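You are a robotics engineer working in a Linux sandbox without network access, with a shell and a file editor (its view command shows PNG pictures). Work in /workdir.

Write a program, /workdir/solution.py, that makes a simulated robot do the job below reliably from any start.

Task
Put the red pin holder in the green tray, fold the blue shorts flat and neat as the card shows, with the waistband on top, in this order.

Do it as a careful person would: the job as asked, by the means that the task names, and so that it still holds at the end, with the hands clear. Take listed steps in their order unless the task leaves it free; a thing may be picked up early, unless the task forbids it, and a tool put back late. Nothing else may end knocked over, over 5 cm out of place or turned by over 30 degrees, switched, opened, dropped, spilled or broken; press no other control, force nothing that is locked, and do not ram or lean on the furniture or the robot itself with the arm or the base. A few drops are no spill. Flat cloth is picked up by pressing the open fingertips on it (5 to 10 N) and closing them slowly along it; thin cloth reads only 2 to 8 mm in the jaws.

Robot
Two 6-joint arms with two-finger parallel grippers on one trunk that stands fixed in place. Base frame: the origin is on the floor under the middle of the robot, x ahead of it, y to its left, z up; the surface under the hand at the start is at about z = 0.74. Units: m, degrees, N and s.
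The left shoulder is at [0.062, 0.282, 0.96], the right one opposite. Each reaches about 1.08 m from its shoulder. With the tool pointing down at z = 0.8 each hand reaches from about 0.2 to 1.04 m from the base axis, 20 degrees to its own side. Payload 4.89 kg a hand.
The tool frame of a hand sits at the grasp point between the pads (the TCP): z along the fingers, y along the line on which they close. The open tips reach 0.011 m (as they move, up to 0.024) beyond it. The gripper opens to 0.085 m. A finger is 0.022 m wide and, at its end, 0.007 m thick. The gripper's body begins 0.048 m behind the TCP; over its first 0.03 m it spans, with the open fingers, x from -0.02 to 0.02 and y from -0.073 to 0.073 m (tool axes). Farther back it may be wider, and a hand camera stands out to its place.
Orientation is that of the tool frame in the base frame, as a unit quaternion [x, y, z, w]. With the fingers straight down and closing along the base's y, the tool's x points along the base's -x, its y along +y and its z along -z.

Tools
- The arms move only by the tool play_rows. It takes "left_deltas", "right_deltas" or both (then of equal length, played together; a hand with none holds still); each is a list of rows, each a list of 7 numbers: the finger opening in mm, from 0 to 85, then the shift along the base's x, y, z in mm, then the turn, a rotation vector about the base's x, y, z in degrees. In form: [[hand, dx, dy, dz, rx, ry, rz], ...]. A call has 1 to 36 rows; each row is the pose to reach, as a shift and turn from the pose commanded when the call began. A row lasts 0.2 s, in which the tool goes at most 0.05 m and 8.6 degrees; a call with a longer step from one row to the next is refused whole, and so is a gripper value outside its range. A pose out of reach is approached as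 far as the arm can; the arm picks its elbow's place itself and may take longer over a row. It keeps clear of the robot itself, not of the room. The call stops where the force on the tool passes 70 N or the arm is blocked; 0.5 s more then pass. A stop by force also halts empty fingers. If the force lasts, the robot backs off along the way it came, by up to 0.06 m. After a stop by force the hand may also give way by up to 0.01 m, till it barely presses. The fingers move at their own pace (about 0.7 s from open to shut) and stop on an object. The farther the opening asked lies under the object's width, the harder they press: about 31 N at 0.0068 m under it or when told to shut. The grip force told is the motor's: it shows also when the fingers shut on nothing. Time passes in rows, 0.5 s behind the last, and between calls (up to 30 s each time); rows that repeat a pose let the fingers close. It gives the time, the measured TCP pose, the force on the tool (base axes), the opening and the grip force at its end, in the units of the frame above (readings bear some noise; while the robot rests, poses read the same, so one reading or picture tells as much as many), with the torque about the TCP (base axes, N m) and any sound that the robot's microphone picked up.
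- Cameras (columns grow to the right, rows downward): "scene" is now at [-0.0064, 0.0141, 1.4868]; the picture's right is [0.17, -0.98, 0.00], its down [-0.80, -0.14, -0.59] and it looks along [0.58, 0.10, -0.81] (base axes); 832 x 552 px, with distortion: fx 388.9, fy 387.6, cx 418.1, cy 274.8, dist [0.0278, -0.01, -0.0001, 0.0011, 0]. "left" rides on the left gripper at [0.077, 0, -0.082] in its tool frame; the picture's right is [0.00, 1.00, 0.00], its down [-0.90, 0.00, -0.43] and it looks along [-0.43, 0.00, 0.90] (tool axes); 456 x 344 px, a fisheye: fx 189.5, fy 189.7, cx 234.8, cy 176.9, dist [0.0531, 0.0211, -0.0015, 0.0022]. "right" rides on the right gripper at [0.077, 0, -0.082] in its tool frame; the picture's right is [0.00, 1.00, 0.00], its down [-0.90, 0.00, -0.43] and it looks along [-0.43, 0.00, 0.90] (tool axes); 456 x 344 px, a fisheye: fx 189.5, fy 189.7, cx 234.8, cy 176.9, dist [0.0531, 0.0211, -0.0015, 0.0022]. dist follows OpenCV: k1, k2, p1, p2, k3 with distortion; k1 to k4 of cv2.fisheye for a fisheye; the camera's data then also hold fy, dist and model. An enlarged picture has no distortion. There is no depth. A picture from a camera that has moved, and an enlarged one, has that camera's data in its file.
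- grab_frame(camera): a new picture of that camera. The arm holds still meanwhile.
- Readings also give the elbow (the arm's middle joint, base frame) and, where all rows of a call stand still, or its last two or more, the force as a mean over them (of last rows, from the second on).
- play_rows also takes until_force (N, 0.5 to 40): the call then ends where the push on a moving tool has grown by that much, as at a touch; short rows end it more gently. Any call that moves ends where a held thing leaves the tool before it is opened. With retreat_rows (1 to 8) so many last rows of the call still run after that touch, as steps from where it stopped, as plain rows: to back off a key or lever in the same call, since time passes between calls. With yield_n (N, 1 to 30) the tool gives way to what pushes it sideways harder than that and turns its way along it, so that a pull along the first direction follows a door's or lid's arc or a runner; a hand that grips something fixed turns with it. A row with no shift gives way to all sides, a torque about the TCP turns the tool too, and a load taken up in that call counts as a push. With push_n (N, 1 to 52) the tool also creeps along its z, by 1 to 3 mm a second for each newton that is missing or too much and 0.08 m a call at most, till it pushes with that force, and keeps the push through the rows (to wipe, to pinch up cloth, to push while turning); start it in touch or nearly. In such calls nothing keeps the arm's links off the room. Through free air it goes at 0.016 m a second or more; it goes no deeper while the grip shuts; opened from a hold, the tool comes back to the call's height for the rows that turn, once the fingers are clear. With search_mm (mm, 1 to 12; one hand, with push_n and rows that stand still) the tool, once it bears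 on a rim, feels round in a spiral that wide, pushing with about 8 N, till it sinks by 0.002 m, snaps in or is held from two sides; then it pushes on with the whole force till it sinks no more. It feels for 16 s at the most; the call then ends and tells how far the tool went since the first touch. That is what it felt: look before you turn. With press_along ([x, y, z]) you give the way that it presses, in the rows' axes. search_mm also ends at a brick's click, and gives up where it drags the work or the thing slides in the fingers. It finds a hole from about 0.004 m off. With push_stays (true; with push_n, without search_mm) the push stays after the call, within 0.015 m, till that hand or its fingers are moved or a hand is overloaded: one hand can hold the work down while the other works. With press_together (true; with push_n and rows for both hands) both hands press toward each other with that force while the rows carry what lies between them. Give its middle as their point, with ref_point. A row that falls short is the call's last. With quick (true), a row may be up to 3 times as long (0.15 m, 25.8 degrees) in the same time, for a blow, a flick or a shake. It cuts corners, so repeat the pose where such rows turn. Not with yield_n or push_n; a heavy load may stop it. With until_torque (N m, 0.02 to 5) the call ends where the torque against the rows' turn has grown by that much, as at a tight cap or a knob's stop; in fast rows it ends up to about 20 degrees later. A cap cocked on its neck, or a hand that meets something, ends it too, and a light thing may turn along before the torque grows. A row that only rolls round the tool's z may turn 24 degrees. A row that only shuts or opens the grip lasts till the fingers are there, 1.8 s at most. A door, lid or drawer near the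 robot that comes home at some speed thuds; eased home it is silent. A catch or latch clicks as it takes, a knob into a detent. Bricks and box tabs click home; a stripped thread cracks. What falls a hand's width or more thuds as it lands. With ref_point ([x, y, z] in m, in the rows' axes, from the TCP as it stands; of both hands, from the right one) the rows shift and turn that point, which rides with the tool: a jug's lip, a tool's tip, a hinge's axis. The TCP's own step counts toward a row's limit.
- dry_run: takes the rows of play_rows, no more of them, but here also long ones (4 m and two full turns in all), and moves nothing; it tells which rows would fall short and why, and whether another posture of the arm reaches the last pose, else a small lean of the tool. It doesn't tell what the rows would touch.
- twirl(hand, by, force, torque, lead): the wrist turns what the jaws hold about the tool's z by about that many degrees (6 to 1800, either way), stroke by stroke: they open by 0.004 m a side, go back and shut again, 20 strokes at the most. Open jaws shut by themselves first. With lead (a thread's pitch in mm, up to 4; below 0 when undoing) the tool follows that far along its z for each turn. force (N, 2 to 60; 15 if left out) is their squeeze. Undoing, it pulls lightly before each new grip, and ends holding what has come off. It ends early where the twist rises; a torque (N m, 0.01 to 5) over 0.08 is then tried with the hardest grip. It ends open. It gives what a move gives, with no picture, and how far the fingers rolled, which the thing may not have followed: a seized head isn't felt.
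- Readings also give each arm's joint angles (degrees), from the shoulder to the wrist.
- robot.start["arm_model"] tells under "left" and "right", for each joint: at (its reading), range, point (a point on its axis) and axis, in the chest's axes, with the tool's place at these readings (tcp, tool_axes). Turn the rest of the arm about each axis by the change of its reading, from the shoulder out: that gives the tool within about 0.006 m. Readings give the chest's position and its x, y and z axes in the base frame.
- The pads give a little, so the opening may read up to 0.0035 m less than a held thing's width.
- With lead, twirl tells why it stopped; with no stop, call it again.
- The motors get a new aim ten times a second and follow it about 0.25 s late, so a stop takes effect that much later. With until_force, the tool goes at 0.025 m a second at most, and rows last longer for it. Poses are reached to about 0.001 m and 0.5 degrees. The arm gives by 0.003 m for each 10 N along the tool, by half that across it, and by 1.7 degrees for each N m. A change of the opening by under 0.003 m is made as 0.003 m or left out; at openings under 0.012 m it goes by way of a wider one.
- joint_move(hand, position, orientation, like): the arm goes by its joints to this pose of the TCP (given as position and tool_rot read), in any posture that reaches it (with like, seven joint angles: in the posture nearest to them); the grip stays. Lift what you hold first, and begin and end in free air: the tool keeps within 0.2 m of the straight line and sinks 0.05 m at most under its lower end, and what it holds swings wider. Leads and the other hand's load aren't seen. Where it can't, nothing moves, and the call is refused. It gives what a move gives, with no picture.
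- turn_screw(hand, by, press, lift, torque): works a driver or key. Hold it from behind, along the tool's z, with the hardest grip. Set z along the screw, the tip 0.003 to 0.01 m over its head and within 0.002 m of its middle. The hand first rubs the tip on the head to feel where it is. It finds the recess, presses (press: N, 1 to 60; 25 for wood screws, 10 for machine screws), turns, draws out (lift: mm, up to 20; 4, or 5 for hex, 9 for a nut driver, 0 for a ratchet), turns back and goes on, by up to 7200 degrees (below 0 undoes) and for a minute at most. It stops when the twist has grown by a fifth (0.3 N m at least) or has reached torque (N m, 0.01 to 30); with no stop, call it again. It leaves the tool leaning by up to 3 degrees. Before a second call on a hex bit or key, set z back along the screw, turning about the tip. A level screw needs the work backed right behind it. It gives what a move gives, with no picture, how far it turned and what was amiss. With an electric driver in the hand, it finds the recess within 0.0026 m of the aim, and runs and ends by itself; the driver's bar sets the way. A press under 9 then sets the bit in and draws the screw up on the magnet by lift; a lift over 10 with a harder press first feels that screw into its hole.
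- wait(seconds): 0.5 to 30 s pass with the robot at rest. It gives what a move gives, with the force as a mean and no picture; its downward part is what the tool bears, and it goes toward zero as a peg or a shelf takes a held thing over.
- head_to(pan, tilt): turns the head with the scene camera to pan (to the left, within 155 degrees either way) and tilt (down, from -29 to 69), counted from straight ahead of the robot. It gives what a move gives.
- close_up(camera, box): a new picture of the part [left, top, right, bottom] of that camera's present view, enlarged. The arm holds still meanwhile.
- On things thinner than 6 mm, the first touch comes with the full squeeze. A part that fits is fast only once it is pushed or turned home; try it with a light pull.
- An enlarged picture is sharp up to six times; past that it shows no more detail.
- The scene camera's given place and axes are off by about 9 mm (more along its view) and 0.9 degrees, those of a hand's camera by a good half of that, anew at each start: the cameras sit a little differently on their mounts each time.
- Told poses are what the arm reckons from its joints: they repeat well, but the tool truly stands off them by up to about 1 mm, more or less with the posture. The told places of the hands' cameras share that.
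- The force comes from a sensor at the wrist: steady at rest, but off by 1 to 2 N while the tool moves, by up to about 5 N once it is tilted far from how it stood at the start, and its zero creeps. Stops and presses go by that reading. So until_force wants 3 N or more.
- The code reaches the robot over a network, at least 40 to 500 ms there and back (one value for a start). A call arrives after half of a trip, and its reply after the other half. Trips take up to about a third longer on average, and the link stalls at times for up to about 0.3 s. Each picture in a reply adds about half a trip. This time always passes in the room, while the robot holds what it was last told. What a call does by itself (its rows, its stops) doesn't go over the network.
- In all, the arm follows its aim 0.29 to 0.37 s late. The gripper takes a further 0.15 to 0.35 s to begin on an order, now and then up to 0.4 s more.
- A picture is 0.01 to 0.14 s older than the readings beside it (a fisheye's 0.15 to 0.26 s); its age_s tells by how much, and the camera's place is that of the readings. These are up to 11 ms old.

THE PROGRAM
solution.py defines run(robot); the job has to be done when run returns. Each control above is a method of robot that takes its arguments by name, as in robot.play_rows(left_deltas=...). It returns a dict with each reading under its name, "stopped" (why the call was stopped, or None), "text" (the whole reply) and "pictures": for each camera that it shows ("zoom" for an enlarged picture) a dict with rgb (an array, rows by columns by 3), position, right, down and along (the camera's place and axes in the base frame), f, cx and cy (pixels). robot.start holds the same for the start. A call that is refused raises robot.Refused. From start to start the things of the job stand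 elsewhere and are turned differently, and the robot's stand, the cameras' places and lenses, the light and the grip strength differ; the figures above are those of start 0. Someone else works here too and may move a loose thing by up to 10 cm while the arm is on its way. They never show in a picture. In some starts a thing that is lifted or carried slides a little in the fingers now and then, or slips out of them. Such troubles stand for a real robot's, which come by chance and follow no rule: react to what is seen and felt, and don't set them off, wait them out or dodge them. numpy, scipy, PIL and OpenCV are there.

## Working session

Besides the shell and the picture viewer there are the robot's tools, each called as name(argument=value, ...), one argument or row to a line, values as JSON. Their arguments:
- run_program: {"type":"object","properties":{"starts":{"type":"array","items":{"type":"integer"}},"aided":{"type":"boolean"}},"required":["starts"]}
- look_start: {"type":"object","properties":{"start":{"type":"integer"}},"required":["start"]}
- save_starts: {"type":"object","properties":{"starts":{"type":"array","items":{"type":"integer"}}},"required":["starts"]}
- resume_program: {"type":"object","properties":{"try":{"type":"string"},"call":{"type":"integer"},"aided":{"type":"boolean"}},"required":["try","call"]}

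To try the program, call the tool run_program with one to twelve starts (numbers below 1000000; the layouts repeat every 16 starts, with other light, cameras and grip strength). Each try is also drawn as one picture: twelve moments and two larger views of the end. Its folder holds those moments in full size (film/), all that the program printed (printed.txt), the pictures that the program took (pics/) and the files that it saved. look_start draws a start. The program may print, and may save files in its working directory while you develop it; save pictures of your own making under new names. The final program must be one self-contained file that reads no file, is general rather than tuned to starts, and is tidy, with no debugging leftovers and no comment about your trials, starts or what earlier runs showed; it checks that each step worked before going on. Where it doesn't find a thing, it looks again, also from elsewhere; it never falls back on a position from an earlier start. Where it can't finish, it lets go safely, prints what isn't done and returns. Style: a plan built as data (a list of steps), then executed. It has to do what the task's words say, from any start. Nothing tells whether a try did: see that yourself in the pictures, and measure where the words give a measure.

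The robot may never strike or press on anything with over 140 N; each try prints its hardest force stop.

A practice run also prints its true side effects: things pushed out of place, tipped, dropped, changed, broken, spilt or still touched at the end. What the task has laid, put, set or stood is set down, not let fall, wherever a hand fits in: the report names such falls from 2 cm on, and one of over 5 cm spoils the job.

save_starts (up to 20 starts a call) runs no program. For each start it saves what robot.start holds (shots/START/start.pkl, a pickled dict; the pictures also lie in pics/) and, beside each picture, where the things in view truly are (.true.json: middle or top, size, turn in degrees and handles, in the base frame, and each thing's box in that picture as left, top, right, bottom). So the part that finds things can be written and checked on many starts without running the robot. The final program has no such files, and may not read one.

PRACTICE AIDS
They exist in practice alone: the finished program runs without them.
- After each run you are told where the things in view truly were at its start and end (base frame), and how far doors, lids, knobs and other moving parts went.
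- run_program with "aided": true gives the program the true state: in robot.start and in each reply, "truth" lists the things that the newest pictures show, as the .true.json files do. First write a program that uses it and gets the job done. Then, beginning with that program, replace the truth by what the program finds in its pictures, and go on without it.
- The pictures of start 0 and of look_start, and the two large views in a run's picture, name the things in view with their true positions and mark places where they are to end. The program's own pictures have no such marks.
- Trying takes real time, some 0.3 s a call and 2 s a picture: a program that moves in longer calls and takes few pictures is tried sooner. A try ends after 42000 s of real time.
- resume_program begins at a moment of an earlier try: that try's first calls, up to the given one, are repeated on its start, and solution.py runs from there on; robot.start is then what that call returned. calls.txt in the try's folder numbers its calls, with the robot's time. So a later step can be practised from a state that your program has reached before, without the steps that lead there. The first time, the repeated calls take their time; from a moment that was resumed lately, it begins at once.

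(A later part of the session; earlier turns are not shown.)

```bash
cd /workdir; ls; ls runs | tail -20; python3 dev/res.py 014; grep "    pat" runs/014_*/log.txt | head -80
```

```text
dev
pics
runs
shots
solution.py
src
start0
v
013_start118
013_start120
013_start128
013_start129
013_start134
013_start136
013_start96
013_start97
014_start146
014_start147
014_start148
014_start149
014_start151
014_start153
014_start154
014_start155
014_start156
014_start157
014_start158
014_start159
146    lay   side-1 ang -1.2 hem(+10, +3) waist( -7, -8) z h 2,15 w 4,21 top 24 seen 231x375 true None t108
146    fold  side-1 ang +7.5 hem(-30, +4) waist( -9, -6) z h 8, 1 w10,30 top 32 hem-waist  +9 seen 231x203 true None t136
146    press side-1 ang +7.9 hem(-29, +4) waist( -8, -8) z h 9, 1 w 9,27 top 28 hem-waist  +6 seen 231x203 true None t211
147    lay   side+1 ang -2.5 hem( +3, -7) waist( -5,-17) z h 2,14 w 8,26 top 26 seen 227x376 true None t87
147    fold  side+1 ang -9.3 hem(-32, -7) waist( -9,-14) z h 7, 1 w12,34 top 34 hem-waist  +4 seen 225x204 true None t108
147    press side+1 ang -8.5 hem(-32, -7) waist( -7,-17) z h 7, 1 w 9,27 top 30 hem-waist  +2 seen 223x204 true None t174
148    lay   side-1 ang -2.2 hem(+13, +4) waist( -4,-15) z h 2,12 w 4,21 top 25 seen 234x375 true None t81
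148    fold  side-1 ang+12.2 hem(-31, +1) waist( -5,-12) z h 9, 2 w10,30 top 31 hem-waist  +5 seen 228x200 true None t105
148    press side-1 ang+12.7 hem(-31, +1) waist( -2,-14) z h 9, 2 w 9,27 top 29 hem-waist  +4 seen 229x203 true None t176
149    lay   side+1 ang -0.3 hem( +7,-34) waist( -4,-13) z h 4,11 w 8,27 top 31 seen 234x373 true None t92
149    fold  side+1 ang -4.8 hem(-44,-19) waist(-21, +0) z h 5, 1 w11,34 top 35 hem-waist +12 seen 222x215 true None t117
149    press side+1 ang -4.7 hem(-43,-20) waist(-20, +1) z h 5, 1 w10,33 top 33 hem-waist +13 seen 221x218 true None t184
151    lay   side+1 ang -3.9 hem( +3, -4) waist( -4,-12) z h 2,15 w 7,27 top 27 seen 227x377 true None t92
151    fold  side+1 ang -9.9 hem(-31, +2) waist( -9,-12) z h 8, 2 w15,37 top 37 hem-waist  +8 seen 227x203 true None t116
151    press side+1 ang -9.8 hem(-31, +2) waist( -6,-12) z h 9, 2 w12,29 top 29 hem-waist  +8 seen 226x205 true None t189
153    lay   side+1 ang -2.1 hem( +5, -2) waist( -6,-12) z h 2,16 w 6,22 top 25 seen 228x374 true None t74
153    fold  side+1 ang -6.3 hem(-30, -1) waist(-10,-10) z h10, 1 w13,32 top 35 hem-waist +11 seen 223x204 true None t96
153    press side+1 ang -7.3 hem(-29, -3) waist( -9,-12) z h11, 1 w12,29 top 30 hem-waist  +9 seen 224x205 true None t163
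154    lay   side+1 ang +2.1 hem( +9, +4) waist( -1,-12) z h 2,15 w 8,28 top 28 seen 234x370 true None t128
154    fold  side+1 ang-13.4 hem(-33,+10) waist( -9,-11) z h 7, 3 w14,40 top 40 hem-waist  +6 seen 237x202 true None t150
154    press side+1 ang-13.1 hem(-32, +9) waist( -5, -9) z h 7, 3 w11,35 top 35 hem-waist  +5 seen 234x204 true None t218
155    lay   side-1 ang -0.4 hem( +5, -1) waist( -9, -8) z h 2,15 w 4,21 top 24 seen 226x373 true None t109
155    fold  side-1 ang +4.5 hem(-17, -3) waist(-14, +1) z h13, 1 w11,29 top 33 hem-waist  -3 seen 226x192 true None t137
155    press side-1 ang +2.4 hem(-17, -4) waist(-14, -2) z h13, 1 w10,26 top 27 hem-waist  -1 seen 225x195 true None t212
156    lay   side+1 ang -1.7 hem( +8, -2) waist( -5,-14) z h 2,17 w 7,22 top 25 seen 227x376 true None t98
156    fold  side+1 ang -3.7 hem(-22, -7) waist( -7,-12) z h 7, 1 w13,31 top 34 hem-waist  -3 seen 224x196 true None t122
156    press side+1 ang -4.0 hem(-22, -8) waist( -6,-14) z h 7, 1 w12,27 top 29 hem-waist  -4 seen 223x198 true None t193
157    lay   side-1 ang -2.1 hem( +6, +2) waist( -5,-13) z h 2,13 w 4,21 top 24 seen 235x374 true None t74
157    fold  side-1 ang +5.3 hem(-25, +4) waist( -8,-12) z h 8, 2 w11,31 top 31 hem-waist  +7 seen 232x203 true None t97
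157    press side-1 ang +6.0 hem(-25, +3) waist( -3,-15) z h 8, 2 w10,26 top 29 hem-waist  +4 seen 232x204 true None t168
158    lay   side-1 ang -0.8 hem( +2,-11) waist( -5,-19) z h 2,18 w 4,22 top 25 seen 236x375 true None t89
158    fold  side-1 ang +7.2 hem(-20,-15) waist(-12,-15) z h13, 1 w13,31 top 33 hem-waist  -4 seen 235x194 true None t111
158    press side-1 ang +7.8 hem(-20,-15) waist(-12,-18) z h12, 1 w12,25 top 28 hem-waist  -6 seen 237x193 true None t178
159    lay   side-1 ang -2.2 hem( +7, +8) waist( -6,-11) z h 2,13 w 4,24 top 26 seen 229x374 true None t98
159    fold  side-1 ang +2.1 hem(-15, +0) waist(-14, -2) z h13, 3 w12,31 top 32 hem-waist  -1 seen 228x192 true None t120
159    press side-1 ang +2.1 hem(-15, +0) waist(-13, -2) z h13, 3 w11,26 top 28 hem-waist  -2 seen 228x194 true None t192
runs/014_start146/log.txt:    pat before z [10, 30] neck 25 top 32
runs/014_start146/log.txt:    pat after z [9, 27] neck 15 top 29
runs/014_start146/log.txt:    pat spine2 z [9, 27] neck 14 top 29
runs/014_start146/log.txt:    pat waist2 z [9, 27] neck 13 top 29
runs/014_start146/log.txt:    pat fold2 z [9, 27] neck 13 top 28
runs/014_start147/log.txt:    pat before z [34, 12] neck 22 top 34
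runs/014_start147/log.txt:    pat after z [28, 9] neck 11 top 30
runs/014_start147/log.txt:    pat waist2 z [27, 9] neck 10 top 30
runs/014_start147/log.txt:    pat fold2 z [27, 9] neck 10 top 29
runs/014_start147/log.txt:    pat spine2 z [27, 9] neck 10 top 30
runs/014_start148/log.txt:    pat before z [10, 30] neck 18 top 31
runs/014_start148/log.txt:    pat after z [9, 27] neck 9 top 29
runs/014_start148/log.txt:    pat fold2 z [10, 27] neck 9 top 29
runs/014_start148/log.txt:    pat spine2 z [10, 28] neck 8 top 29
runs/014_start148/log.txt:    pat waist2 z [9, 27] neck 6 top 29
runs/014_start149/log.txt:    pat before z [34, 11] neck 32 top 35
runs/014_start149/log.txt:    pat after z [33, 10] neck 18 top 33
runs/014_start149/log.txt:    pat spine2 z [32, 10] neck 18 top 32
runs/014_start149/log.txt:    pat waist2 z [32, 10] neck 16 top 32
runs/014_start149/log.txt:    pat fold2 z [33, 10] neck 17 top 33
runs/014_start151/log.txt:    pat before z [37, 15] neck 24 top 37
runs/014_start151/log.txt:    pat after z [30, 13] neck 14 top 30
runs/014_start151/log.txt:    pat fold2 z [31, 13] neck 13 top 31
runs/014_start151/log.txt:    pat spine2 z [31, 13] neck 12 top 31
runs/014_start151/log.txt:    pat waist2 z [29, 12] neck 11 top 29
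runs/014_start153/log.txt:    pat before z [32, 13] neck 26 top 35
runs/014_start153/log.txt:    pat after z [29, 11] neck 14 top 30
runs/014_start153/log.txt:    pat waist2 z [29, 11] neck 12 top 30
runs/014_start153/log.txt:    pat fold2 z [29, 12] neck 12 top 29
runs/014_start153/log.txt:    pat spine2 z [29, 12] neck 11 top 30
runs/014_start154/log.txt:    pat before z [40, 14] neck 23 top 40
runs/014_start154/log.txt:    pat after z [35, 11] neck 15 top 35
runs/014_start154/log.txt:    pat fold2 z [36, 12] neck 15 top 36
runs/014_start154/log.txt:    pat spine2 z [36, 12] neck 14 top 36
runs/014_start154/log.txt:    pat waist2 z [35, 11] neck 12 top 35
runs/014_start155/log.txt:    pat before z [11, 29] neck 25 top 33
runs/014_start155/log.txt:    pat after z [10, 25] neck 14 top 27
runs/014_start155/log.txt:    pat spine2 z [10, 26] neck 14 top 27
runs/014_start155/log.txt:    pat waist2 z [10, 25] neck 13 top 27
runs/014_start155/log.txt:    pat fold2 z [10, 26] neck 13 top 27
runs/014_start156/log.txt:    pat before z [31, 13] neck 19 top 34
runs/014_start156/log.txt:    pat after z [28, 12] neck 9 top 29
runs/014_start156/log.txt:    pat waist2 z [27, 11] neck 8 top 29
runs/014_start156/log.txt:    pat fold2 z [27, 12] neck 8 top 29
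runs/014_start156/log.txt:    pat spine2 z [27, 12] neck 8 top 29
runs/014_start157/log.txt:    pat before z [11, 31] neck 22 top 31
runs/014_start157/log.txt:    pat after z [10, 27] neck 12 top 29
runs/014_start157/log.txt:    pat fold2 z [10, 28] neck 12 top 29
runs/014_start157/log.txt:    pat spine2 z [10, 28] neck 11 top 29
runs/014_start157/log.txt:    pat waist2 z [10, 26] neck 9 top 29
runs/014_start158/log.txt:    pat before z [13, 31] neck 15 top 33
runs/014_start158/log.txt:    pat after z [11, 25] neck 6 top 28
runs/014_start158/log.txt:    pat spine2 z [11, 25] neck 6 top 28
runs/014_start158/log.txt:    pat waist2 z [11, 25] neck 5 top 28
runs/014_start158/log.txt:    pat fold2 z [12, 25] neck 6 top 28
runs/014_start159/log.txt:    pat before z [12, 31] neck 24 top 32
runs/014_start159/log.txt:    pat after z [11, 25] neck 14 top 28
runs/014_start159/log.txt:    pat waist2 z [11, 26] neck 13 top 28
runs/014_start159/log.txt:    pat fold2 z [11, 26] neck 14 top 28
runs/014_start159/log.txt:    pat spine2 z [11, 26] neck 13 top 28
```

```bash
cd /workdir; cat src/p3_job.py
```

```text
# ---------------------------------------------------------------- what is known of the table

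LOOKOUTS = [(0.60, 0.30, 0), (0.75, 0.45, -25), (0.50, 0.55, 25)]      # x and y of the hands, pan of the head


class Job:
    """The robot, and what it has seen and done so far."""

    def __init__(self, robot):
        self.robot, self.arms = robot, Arms(robot)
        self.errors = {camera: np.zeros(6) for camera in ("scene", *HANDS)}
        self.pin_holder = self.tray = self.table_edge = self.bare_table = None
        self.spread = self.shorts = self.open_side = None
        self.blocked_yaws = []
        self.slid = self.pressed = False

    def look(self, *cameras):
        return [View(camera, self.robot.grab_frame(camera=camera)["pictures"][camera], self.errors[camera],
                     camera in HANDS and self.arms.gap(camera) > 75) for camera in cameras]

    def look_wide(self, xy, spacing):
        """Look from high up, with the hands on either side of a place."""
        self.arms.move({hand: [shifted(self.arms.pose(hand), up=TABLE_Z + 0.32 - self.arms.pose(hand).position[2])]
                        for hand in HANDS})
        self.arms.travel({hand: tips_at(np.add(xy, (0, SIDE[hand] * spacing)), 0.31, 0, OPEN) for hand in HANDS})
        return self.look("scene", *HANDS)

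    def look_down_on(self, xy, angle):
        """Look straight down on a place with both hands, their cameras outward."""
        frame = Frame(xy, angle)
        self.arms.travel({hand: tips_at(frame.point(0, 0.08 * SIDE[hand]), 0.18, angle - 90 * SIDE[hand], OPEN)
                          for hand in HANDS})
        return self.look(*HANDS)

    def search(self, name, finder, views):
        """Find a thing in the given views or, failing that, from other places."""
        found = finder(views)
        for x, spacing, pan in LOOKOUTS:
            if found is None:
                self.robot.head_to(pan=pan, tilt=50)
                found = finder(self.look_wide((x, 0), spacing))
        if found is None:
            raise Trouble(f"the {name} is not to be seen")
        return found

    def measure_shorts(self, near, angle, thickness):
        """Take the outline of the shorts afresh; look a second time if they lie elsewhere than thought."""
        for _ in range(2):
            views = self.look_down_on(near, angle)
            outline, _ = trace_cloth(views, near, TABLE_Z + thickness)
            expected, near = near, self.search("shorts", locate_cloth, views) if outline is None else middle(outline)
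            if outline is not None and np.linalg.norm(near - expected) < 0.05:
                break
        if outline is None:
            raise Trouble("the shorts are not to be seen")
        self.shorts = Cloth(outline, Frame(near, square_angle(outline, angle)))
        return self.shorts


def survey(job):
    """Find everything, and work out from the flat shorts how the cameras sit on their mounts."""
    first = [View(camera, picture, job.errors[camera]) for camera, picture in job.robot.start["pictures"].items()]
    near = job.search("shorts", locate_cloth, first)
    views = job.look_wide(near + (0.02, 0), 0.24)
    near = job.search("shorts", locate_cloth, views)
    views += job.look_down_on(near, 0)
    job.errors = {**job.errors, **mounting_errors(views, near)}
    views = [View(view.camera, view.picture, job.errors[view.camera]) for view in views]
    job.spread = job.shorts = spread_shorts(trace_cloth(views, near, TABLE_Z + 0.004)[0])
    job.table_edge = find_table_edge(views[:3], job.shorts.outline)
    rgb, seen = merged_top_view(views, WORK_AREA, TABLE_Z)
    job.tray = job.search("tray", find_tray, views)
    job.pin_holder = job.search("pin holder", find_pin_holder, views)
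    bare = is_bare_table(rgb) & seen | (np.linalg.norm(WORK_AREA.xy - job.pin_holder, axis=-1) < 0.04)
    job.bare_table = WORK_AREA.cell * ndimage.distance_transform_edt(ndimage.binary_closing(bare, iterations=2))


def surveyed(job):
    return job.pin_holder is not None


# ---------------------------------------------------------------- the pin holder

PIN_HOLDER_WIDTH = 50
PIN_OPENING = 74


class Carry(namedtuple("Carry", "hand yaw lean")):
    """A way to hold the pin holder; the hand leans about the line on which it closes."""

    def at(self, xy, height, gap):
        lean = self.lean * Frame((0, 0), self.yaw).along
        return tips_at(xy, height + 0.003, self.yaw, PIN_HOLDER_WIDTH, lean)._replace(gap=gap)

    def reaches(self, xy):
        return feasible({self.hand: [self.at(xy, height, OPEN) for height in (0, 0.09)]})


def relay_spot(job, carry):
    """A bare place from which the other hand can take the pin holder on to the tray."""
    taker = Carry(other(carry.hand), 0, 0)
    spots = WORK_AREA.xy[::4, ::4][job.bare_table[::4, ::4] > 0.03]
    spots = spots[(spots[:, 0] > job.table_edge + 0.04) & (spots[:, 0] < job.shorts.middle[0] + 0.05)]
    room = np.array([min(0.06, -depth_inside(job.shorts.outline, spot), -depth_inside(job.tray.outline, spot) - 0.025,
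                         spot[0] - job.table_edge) for spot in spots])
    detour = cdist(spots, [job.pin_holder, job.tray.middle]).sum(1)
    for i in np.argsort(detour - 30 * room):
        if room[i] > 0.035 and carry.reaches(spots[i]) and taker.reaches(spots[i] + 0.01 * unit(spots[i])):
            return spots[i]
    raise Trouble("there is no bare place on which to pass the pin holder to the other hand")


def plan_carry(job):
    """The most upright hold that leaves the fingers room, and whether it reaches the tray too."""
    choices = []
    for carry in itertools.starmap(Carry, itertools.product(HANDS, range(-90, 91, 15), (0, 12, 24))):
        if carry.reaches(job.pin_holder):
            direct = carry.reaches(job.tray.middle)
            fingers = Frame(job.pin_holder, carry.yaw).point(0, np.array([-0.052, -0.042, 0.042, 0.052]))
            cramped = np.maximum(0, 0.025 - WORK_AREA.sample(job.bare_table, fingers)).sum()
            blocked = sum(abs(carry.yaw - yaw) < 30 for yaw in job.blocked_yaws)
            tray_hand = SIDE[carry.hand] * job.tray.middle[1] > 0
            handing_on = 0 if direct else 100 if tray_hand else 16
            choices.append((carry.lean + 0.05 * abs(carry.yaw) + 500 * cramped + 30 * blocked + handing_on,
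                            carry, direct))
    if not choices:
        raise Trouble("the pin holder is out of reach")
    return min(choices)[1:]


def pick_pin_holder(job):
    """Take hold of the pin holder where a last look from just above it shows it."""
    arms = job.arms
    for _ in range(4):
        carry, direct = plan_carry(job)
        hand, expected = carry.hand, job.pin_holder
        arms.travel({**PARKED, hand: carry.at(expected, 0.09, OPEN)})
        job.pin_holder = job.search("pin holder", find_pin_holder, job.look(hand, "scene"))
        if np.linalg.norm(job.pin_holder - expected) < 0.02 and arms.pose(hand).position[2] < TABLE_Z + 0.15:
            break
    else:
        raise Trouble("the pin holder does not stay in one place")
    goal = None if direct else relay_spot(job, carry)
    arms.move({hand: [carry.at(job.pin_holder, 0.045, PIN_OPENING)]}, speed=0.12)
    if arms.feel_down({hand: carry.at(job.pin_holder, 0, PIN_OPENING)}):
        job.blocked_yaws.append(carry.yaw)
        raise Trouble("the fingers met something on the way down to the pin holder")
    arms.move({hand: [shifted(arms.pose(hand), gap=PIN_HOLDER_WIDTH - 12)]})
    if not arms.holds(hand):
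        raise Trouble("the fingers missed the pin holder")
    return carry, goal


def bring_over_tray(job, carry):
    """Carry the pin holder low to the tray, and over its rim to where the tray is seen to be."""
    arms, hand, gap = job.arms, carry.hand, job.arms.asked_gap[carry.hand]
    way = job.tray.middle - job.pin_holder
    lift_at = job.pin_holder + max(0, np.linalg.norm(way) - 0.2) * unit(way)
    arms.move({hand: [carry.at(job.pin_holder, 0.018, gap), carry.at(lift_at, 0.018, gap),
                      carry.at(lift_at, 0.036, gap), carry.at(job.tray.middle, 0.036, gap)]}, speed=0.16)
    for _ in range(3):
        shift = drift(job.tray.outline, is_green, job.look(hand, "scene"), TABLE_Z + 0.015)
        if np.linalg.norm(shift) < 0.015:
            break
        job.tray = Tray(job.tray.middle + shift, job.tray.outline + shift)
        arms.move({hand: [carry.at(job.tray.middle, 0.036, gap)]}, speed=0.1)
    return job.tray.middle


def move_pin_holder(job):
    """Set the pin holder in the tray or, where one hand cannot do that, within the other hand's reach."""
    arms = job.arms
    carry, goal = pick_pin_holder(job)
    hand, gap = carry.hand, arms.asked_gap[carry.hand]
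    if goal is None:
        goal = bring_over_tray(job, carry)
    else:
        arms.move({hand: [carry.at(job.pin_holder, 0.018, gap), carry.at(goal, 0.018, gap)]}, speed=0.16)
    if not arms.holds(hand):
        raise Trouble("the pin holder slipped out of the fingers")
    arms.feel_down({hand: carry.at(goal, -0.002, gap)})
    arms.move({hand: [shifted(arms.pose(hand), gap=72), carry.at(goal, 0.05, 72), carry.at(goal, 0.09, OPEN)]}, 0.12)
    job.pin_holder = job.search("pin holder", find_pin_holder, job.look(hand, "scene"))


def find_pin_holder_again(job):
    views = job.look_wide((job.shorts.middle[0], job.shorts.middle[1]), 0.3)
    job.tray = job.search("tray", find_tray, views)
    job.pin_holder = job.search("pin holder", find_pin_holder, views)


def pin_holder_in_tray(job):
    return depth_inside(job.tray.outline, job.pin_holder) > 0.03


# ---------------------------------------------------------------- handling cloth

# A way to pinch: the opening, how far inside the chosen point the fingers' middle starts, how far it moves on
# as they close (so that the inner finger can stand still), and the least that the shut jaws must read.
Bite = namedtuple("Bite", "opening inset slide least_gap")
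SEAM_BITE = Bite(44, 0.016, 0.020, 2.6)
RIDGE_BITE = Bite(68, 0.0, 0.0, 7.5)
PINCH_FORCES = (7, 10, 5)


class Grip(namedtuple("Grip", "point inward yaw bite lean")):
    """A hand's hold on the cloth at a point."""

    def closing(self, share, height):
        centre = self.point + self.inward * (self.bite.inset + share * self.bite.slide)
        return tips_at(centre, height, self.yaw, self.bite.opening * (1 - share), self.lean)

    def ready(self, height):
        return self.closing(0, height)

    def shut(self):
        return self.closing(1, 0.003)


def confirm_shorts(job):
    """With the hands already close, make sure that the shorts still lie where they were measured."""
    if np.linalg.norm(drift(job.shorts.outline, is_blue, job.look(*HANDS), TABLE_Z + 0.008)) > 0.02:
        raise Trouble("the shorts have been moved")


def rub(arms, grips, shares, height, force):
    """Work the pressing fingers along the cloth; a slight creep keeps the rows at an even pace."""
    rows = {hand: [shifted(grip.closing(share, height), 0.0002 * (i - 5) * grip.inward)
                   for i, share in enumerate(shares)] for hand, grip in grips.items()}
    if arms.play(rows, push_n=force, press_along=[0, 0, -1]):
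        arms.play({hand: [shifted(arms.pose(hand), gap=rows[hand][-1].gap)] for hand in grips})


def pinch(job, grips, thickness):
    """Press the open fingertips on the cloth and close them along it, till each hand has every layer."""
    arms = job.arms
    arms.travel({hand: grip.ready(thickness + 0.035) for hand, grip in grips.items()})
    confirm_shorts(job)
    arms.move({hand: [grip.ready(thickness)] for hand, grip in grips.items()}, speed=0.08)
    shares = np.linspace(0, 1, max(grip.bite.opening for grip in grips.values()) // 7 + 1).tolist()
    for force in PINCH_FORCES:
        rub(arms, grips, [0] * 5 + shares + [1, 1], thickness, force)
        grips = {hand: grip for hand, grip in grips.items() if arms.thickness_held(hand) < grip.bite.least_gap}
        if not grips:
            return
        rub(arms, grips, shares[::-1], 0.003, 5)
        arms.move({hand: [grip.ready(thickness)] for hand, grip in grips.items()}, speed=0.08)
    raise Trouble("the fingers did not catch the cloth")


def carry_cloth(arms, paths, speed):
    arms.move(paths, speed)
    if not all(arms.holds(hand) for hand in paths):
        raise Trouble("the cloth slipped out of the fingers")


def pats(pressed, gap):
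    """Down to each of these poses from above, and up again."""
    return [shifted(pose, up=up, gap=gap) for pose in pressed for up in (0.036, 0, 0, 0.036)]


def find_shorts_again(job):
    shorts = job.measure_shorts(job.shorts.middle, job.shorts.frame.angle, 0.008)
    if shorts.area > 0.88 * job.spread.area:
        job.spread = job.shorts = spread_shorts(shorts.outline)


# ---------------------------------------------------------------- step 1 of the card: leg on leg

# For each pinched corner: which end of the shorts it is at, how far out that end is measured, how far from the
# end the fingers stand, and how far inside the other leg's edge and how high they let go.
Corner = namedtuple("Corner", "end out from_end inside height")
WAIST_CORNER = Corner(1, 0.12, 0.021, 0.040, 0.013)
HEM_CORNER = Corner(-1, 0.21, 0.017, 0.047, 0.011)
LAND_AHEAD = 0.003
LegFold = namedtuple("LegFold", "side grips paths smoothing")


def smooth_corner(landing, outward):
    """From where a corner is laid: open, stroke the pinched strip out flat, and pat it down."""
    opened = shifted(landing, gap=22)
    return ([opened, shifted(opened, 0.05 * outward), shifted(opened, 0.05 * outward, 0.03)]
            + pats((shifted(landing, way * outward, -0.008) for way in (0.010, 0.028)), 4))


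def leg_fold(shorts, side, far_lean, far_end_lean, near_lean, steps):
    """The hand on that side takes the waist's corner, the other one the hem's; both go over to the other leg."""
    frame, far = shorts.frame, HANDS[side < 0]
    grips, paths, smoothing = {}, {}, {}
    for hand, corner, lean, end_lean in ((far, WAIST_CORNER, far_lean, far_end_lean),
                                         (other(far), HEM_CORNER, near_lean, 0)):
        along = shorts.end(corner.end, corner.out * side) - corner.end * corner.from_end
        grip = Grip(frame.point(along, shorts.side(side, along)), -side * frame.across, frame.angle, SEAM_BITE,
                    lean * frame.along)
        goal = frame.point(along + LAND_AHEAD, shorts.side(-side, along) + side * corner.inside)
        landing = tips_at(goal, corner.height, frame.angle, SHUT, end_lean * frame.along)
        rise = 0.43 * np.linalg.norm(landing.position - grip.shut().position)
        grips[hand], paths[hand] = grip, arch(grip.shut(), landing, rise, steps)
        smoothing[hand] = smooth_corner(landing, grip.inward)
    return LegFold(side, grips, paths, smoothing)


def leg_fold_choices(shorts):
    """The ways to lay leg on leg, each with a cost that grows with the lean of the hands."""
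    return [(2 * far + far_end + 2 * near + 5 * (side * shorts.middle[1] < 0), (side, far, far_end, near))
            for side, far, far_end, near in itertools.product((1, -1), (0, 10, 20), (0, 10, 20, 30), (0, 10, 20, 30))
            if far_end >= far]


def can_fold_leg(shorts, choice):
    fold = leg_fold(shorts, *choice, steps=7)
    return feasible({hand: [grip.ready(0.045), *fold.smoothing[hand][1:4]] + fold.paths[hand]
                     for hand, grip in fold.grips.items()})


def best_leg_fold(shorts):
    return next((choice for _, choice in sorted(leg_fold_choices(shorts)) if can_fold_leg(shorts, choice)), None)


def best_place(job):
    """Where on the table, near its front edge and clear of the tray, the shorts are easiest to fold."""
    shorts = job.spread
    x = min(max(job.table_edge + 0.003, 0.40), shorts.frame.origin[0])
    room = min(0.035, cdist(shorts.outline, job.tray.outline).min(), -depth_inside(shorts.outline, job.tray.middle))
    choices = []
    for shift in np.arange(-0.1, 0.11, 0.02):
        frame = Frame((x, shorts.frame.origin[1] + shift), 0)
        placed = Cloth(frame.point(*shorts.points.T), frame)
        if abs(shift) < 0.005 or max(depth_inside(job.tray.outline, p) for p in placed.outline[::8]) < -room:
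            choices += [(cost + 300 * abs(shift), choice, placed) for cost, choice in leg_fold_choices(placed)]
    for _, choice, placed in sorted(choices, key=lambda item: item[0]):
        if can_fold_leg(placed, choice):
            return placed.frame
    raise Trouble("there is no place where the hands can fold the shorts")


def slide_shorts(job):
    """Press the fingertips on each leg and draw the shorts, flat as they lie, to a better place."""
    arms, old, new = job.arms, job.spread.frame, best_place(job)
    if np.linalg.norm(new.origin - old.origin) > 0.015 or best_leg_fold(job.spread) is None:
        def on_legs(frame, height):
            return {hand: tips_at(frame.point(0.04, 0.17 * SIDE[hand]), height, frame.angle, 50) for hand in HANDS}

        arms.travel(on_legs(old, 0.06))
        confirm_shorts(job)
        arms.move({hand: [pose] for hand, pose in on_legs(old, 0.008).items()}, speed=0.1)
        rows = arms.rows_through({hand: [pose] for hand, pose in on_legs(new, 0.008).items()}, 0.06)
        arms.play({hand: [arms.pose(hand)] * 5 + rows[hand] for hand in HANDS}, push_n=5)
        arms.move({hand: [shifted(arms.pose(hand), up=0.05)] for hand in HANDS})
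        old = new
    near = old.point(*job.spread.centre)
    job.spread = job.shorts = spread_shorts(job.measure_shorts(near, old.angle, 0.004).outline)
    job.slid = True


def within_reach(job):
    return job.slid and best_leg_fold(job.spread) is not None


def lay_leg_on_leg(job):
    """Carry the two outer corners of one side over to those of the other."""
    if job.shorts is not job.spread:
        raise Trouble("the shorts lie neither spread out nor leg on leg")
    if not within_reach(job):
        slide_shorts(job)
    shorts, choice = job.spread, best_leg_fold(job.spread)
    if choice is None:
        raise Trouble("the shorts are out of reach")
    fold = leg_fold(shorts, *choice, steps=24)
    job.open_side = -fold.side
    pinch(job, fold.grips, 0.010)
    carry_cloth(job.arms, fold.paths, 0.22)
    job.arms.play(job.arms.rows_through(fold.smoothing, 0.08))
    job.measure_shorts(shorts.frame.point(shorts.centre[0], 0.1 * job.open_side), shorts.frame.angle, 0.008)


def leg_on_leg(job):
    return (abs(job.shorts.width - job.spread.width / 2) < 0.03 and abs(job.shorts.length - job.spread.length) < 0.03
            and abs(job.shorts.area / job.spread.area - 0.5) < 0.08)


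# ---------------------------------------------------------------- steps 2 and 3: hems to the waist, waistband on top

CARD_WIDTH, CARD_LENGTH, CARD_TOLERANCE = 0.22, 0.20, 0.02
RIDGE_INSET = 0.018
RIDGE_SLANT = 1.7               # swings the wide hems in under the narrower waist

# Ways of the fingertips from the fold line: toward the waist, height, lean toward the waist, opening.
HANG_UP = [(0.0, 0.033, 0, SHUT), (0.0, 0.10, 0, SHUT), (0.03, 0.185, 5, SHUT), (0.13, 0.185, 15, SHUT)]
LAY_OVER = [(0.08, 0.145, 20, SHUT), (-0.035, 0.06, 30, SHUT), (-0.09, 0.02, 30, SHUT), (-0.12, 0.012, 30, SHUT)]
SLIP_OUT = [(-0.12, 0.004, 30, 20), (-0.17, 0.004, 30, 20), (-0.18, 0.06, 30, 20)]


def fold_in_half(job):
    """Lift the shorts by their middle till the hems hang against the waist, and lay them over, hems under."""
    if not leg_on_leg(job):
        raise Trouble("the shorts lie neither leg on leg nor folded in half")
    halved, open_side = job.shorts, job.open_side
    inner = halved.side(-open_side, halved.high[0] - 0.03) + 0.07 * open_side
    halfway = (halved.end(1, inner) + halved.end(-1, inner + 0.05 * open_side)) / 2
    frame = Frame(halved.frame.point(halfway, inner), halved.frame.angle - open_side * RIDGE_SLANT)
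    shorts = Cloth(halved.outline, frame)
    grips = {hand: Grip(frame.point(0, shorts.side(side, 0) - side * RIDGE_INSET), frame.along,
                        frame.angle - 90 * side, RIDGE_BITE, (0, 0)) for hand, side in SIDE.items()}

    def paths(way):
        return {hand: [tips_at(grip.point + ahead * frame.along, height, grip.yaw, gap, lean * frame.along)
                       for ahead, height, lean, gap in way] for hand, grip in grips.items()}

    pinch(job, grips, 0.012)
    carry_cloth(job.arms, paths(HANG_UP), 0.12)
    carry_cloth(job.arms, paths(LAY_OVER), 0.12)
    job.arms.move(paths(SLIP_OUT), speed=0.07)
    job.measure_shorts(frame.point(-0.055, shorts.centre[1]), frame.angle, 0.012)


def folded_in_half(job):
    return job.shorts.length < CARD_LENGTH + 0.05 and job.shorts.width < CARD_WIDTH + 0.05


def press_flat(job):
    """Pat down the fold, the spine and the waistband, where the cloth stands highest."""
    shorts, frame, spine_side = job.shorts, job.shorts.frame, -job.open_side
    hand = HANDS[int(shorts.middle[1] < 0)]
    spine = shorts.side(spine_side, shorts.centre[0]) - 0.014 * spine_side
    loose = shorts.side(-spine_side, shorts.low[0] + 0.025) + 0.018 * spine_side
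    spots = [(shorts.end(-1, across) + 0.015, across) for across in np.linspace(loose, spine, 7)]
    spots += [(along, spine) for along in np.linspace(shorts.low[0] + 0.045, shorts.high[0] - 0.05, 4)]
    spots += [(shorts.end(1, across) - 0.02, across) for across in np.linspace(spine, spine - 0.122 * spine_side, 5)]
    path = pats((tips_at(frame.point(*spot), 0.002, frame.angle, 10) for spot in spots), 10)
    job.arms.travel({**PARKED, hand: shifted(path[0], up=0.02)})
    job.arms.move({hand: path}, speed=0.1)
    job.pressed = True
    job.measure_shorts(shorts.middle, frame.angle, 0.010)


def flat_and_to_size(job):
    return job.pressed and np.allclose((job.shorts.width, job.shorts.length), (CARD_WIDTH, CARD_LENGTH),
                                       rtol=0, atol=CARD_TOLERANCE)


# ---------------------------------------------------------------- the plan

Step = namedtuple("Step", "name action worked look_again tries")
PLAN = [
    Step("look over the table", survey, surveyed, None, 2),
    Step("put the pin holder in the tray", move_pin_holder, pin_holder_in_tray, find_pin_holder_again, 7),
    Step("bring the shorts within reach", slide_shorts, within_reach, find_shorts_again, 3),
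    Step("lay one leg on the other", lay_leg_on_leg, leg_on_leg, find_shorts_again, 3),
    Step("fold the hems to the waist and turn the waistband up", fold_in_half, folded_in_half, find_shorts_again, 3),
    Step("press the shorts flat, to the card's size", press_flat, flat_and_to_size, find_shorts_again, 2),
]


def carry_out(step, job):
    """Try a step till it has worked; after trouble, let go and look again first."""
    for _ in range(step.tries):
        try:
            step.action(job)
        except (Trouble, job.robot.Refused) as trouble:
            print(f"{step.name}: {trouble}")
            job.arms.let_go()
            if step.look_again:
                step.look_again(job)
        if step.worked(job):
            return
    raise Trouble("it did not come out as it should")


def run(robot):
    job, to_do = Job(robot), list(PLAN)
    try:
        while to_do:
            carry_out(to_do[0], job)
            to_do.pop(0)
        print(f"Done: the folded shorts are {job.shorts.width:.3f} m wide and {job.shorts.length:.3f} m long.")
    except (Trouble, robot.Refused) as trouble:
        print(f"Not done ({trouble}): {'; '.join(step.name for step in to_do)}")
    job.arms.let_go()
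    job.arms.play(job.arms.rows_through({hand: [PARKED[hand]] for hand in HANDS}, 0.22))
```

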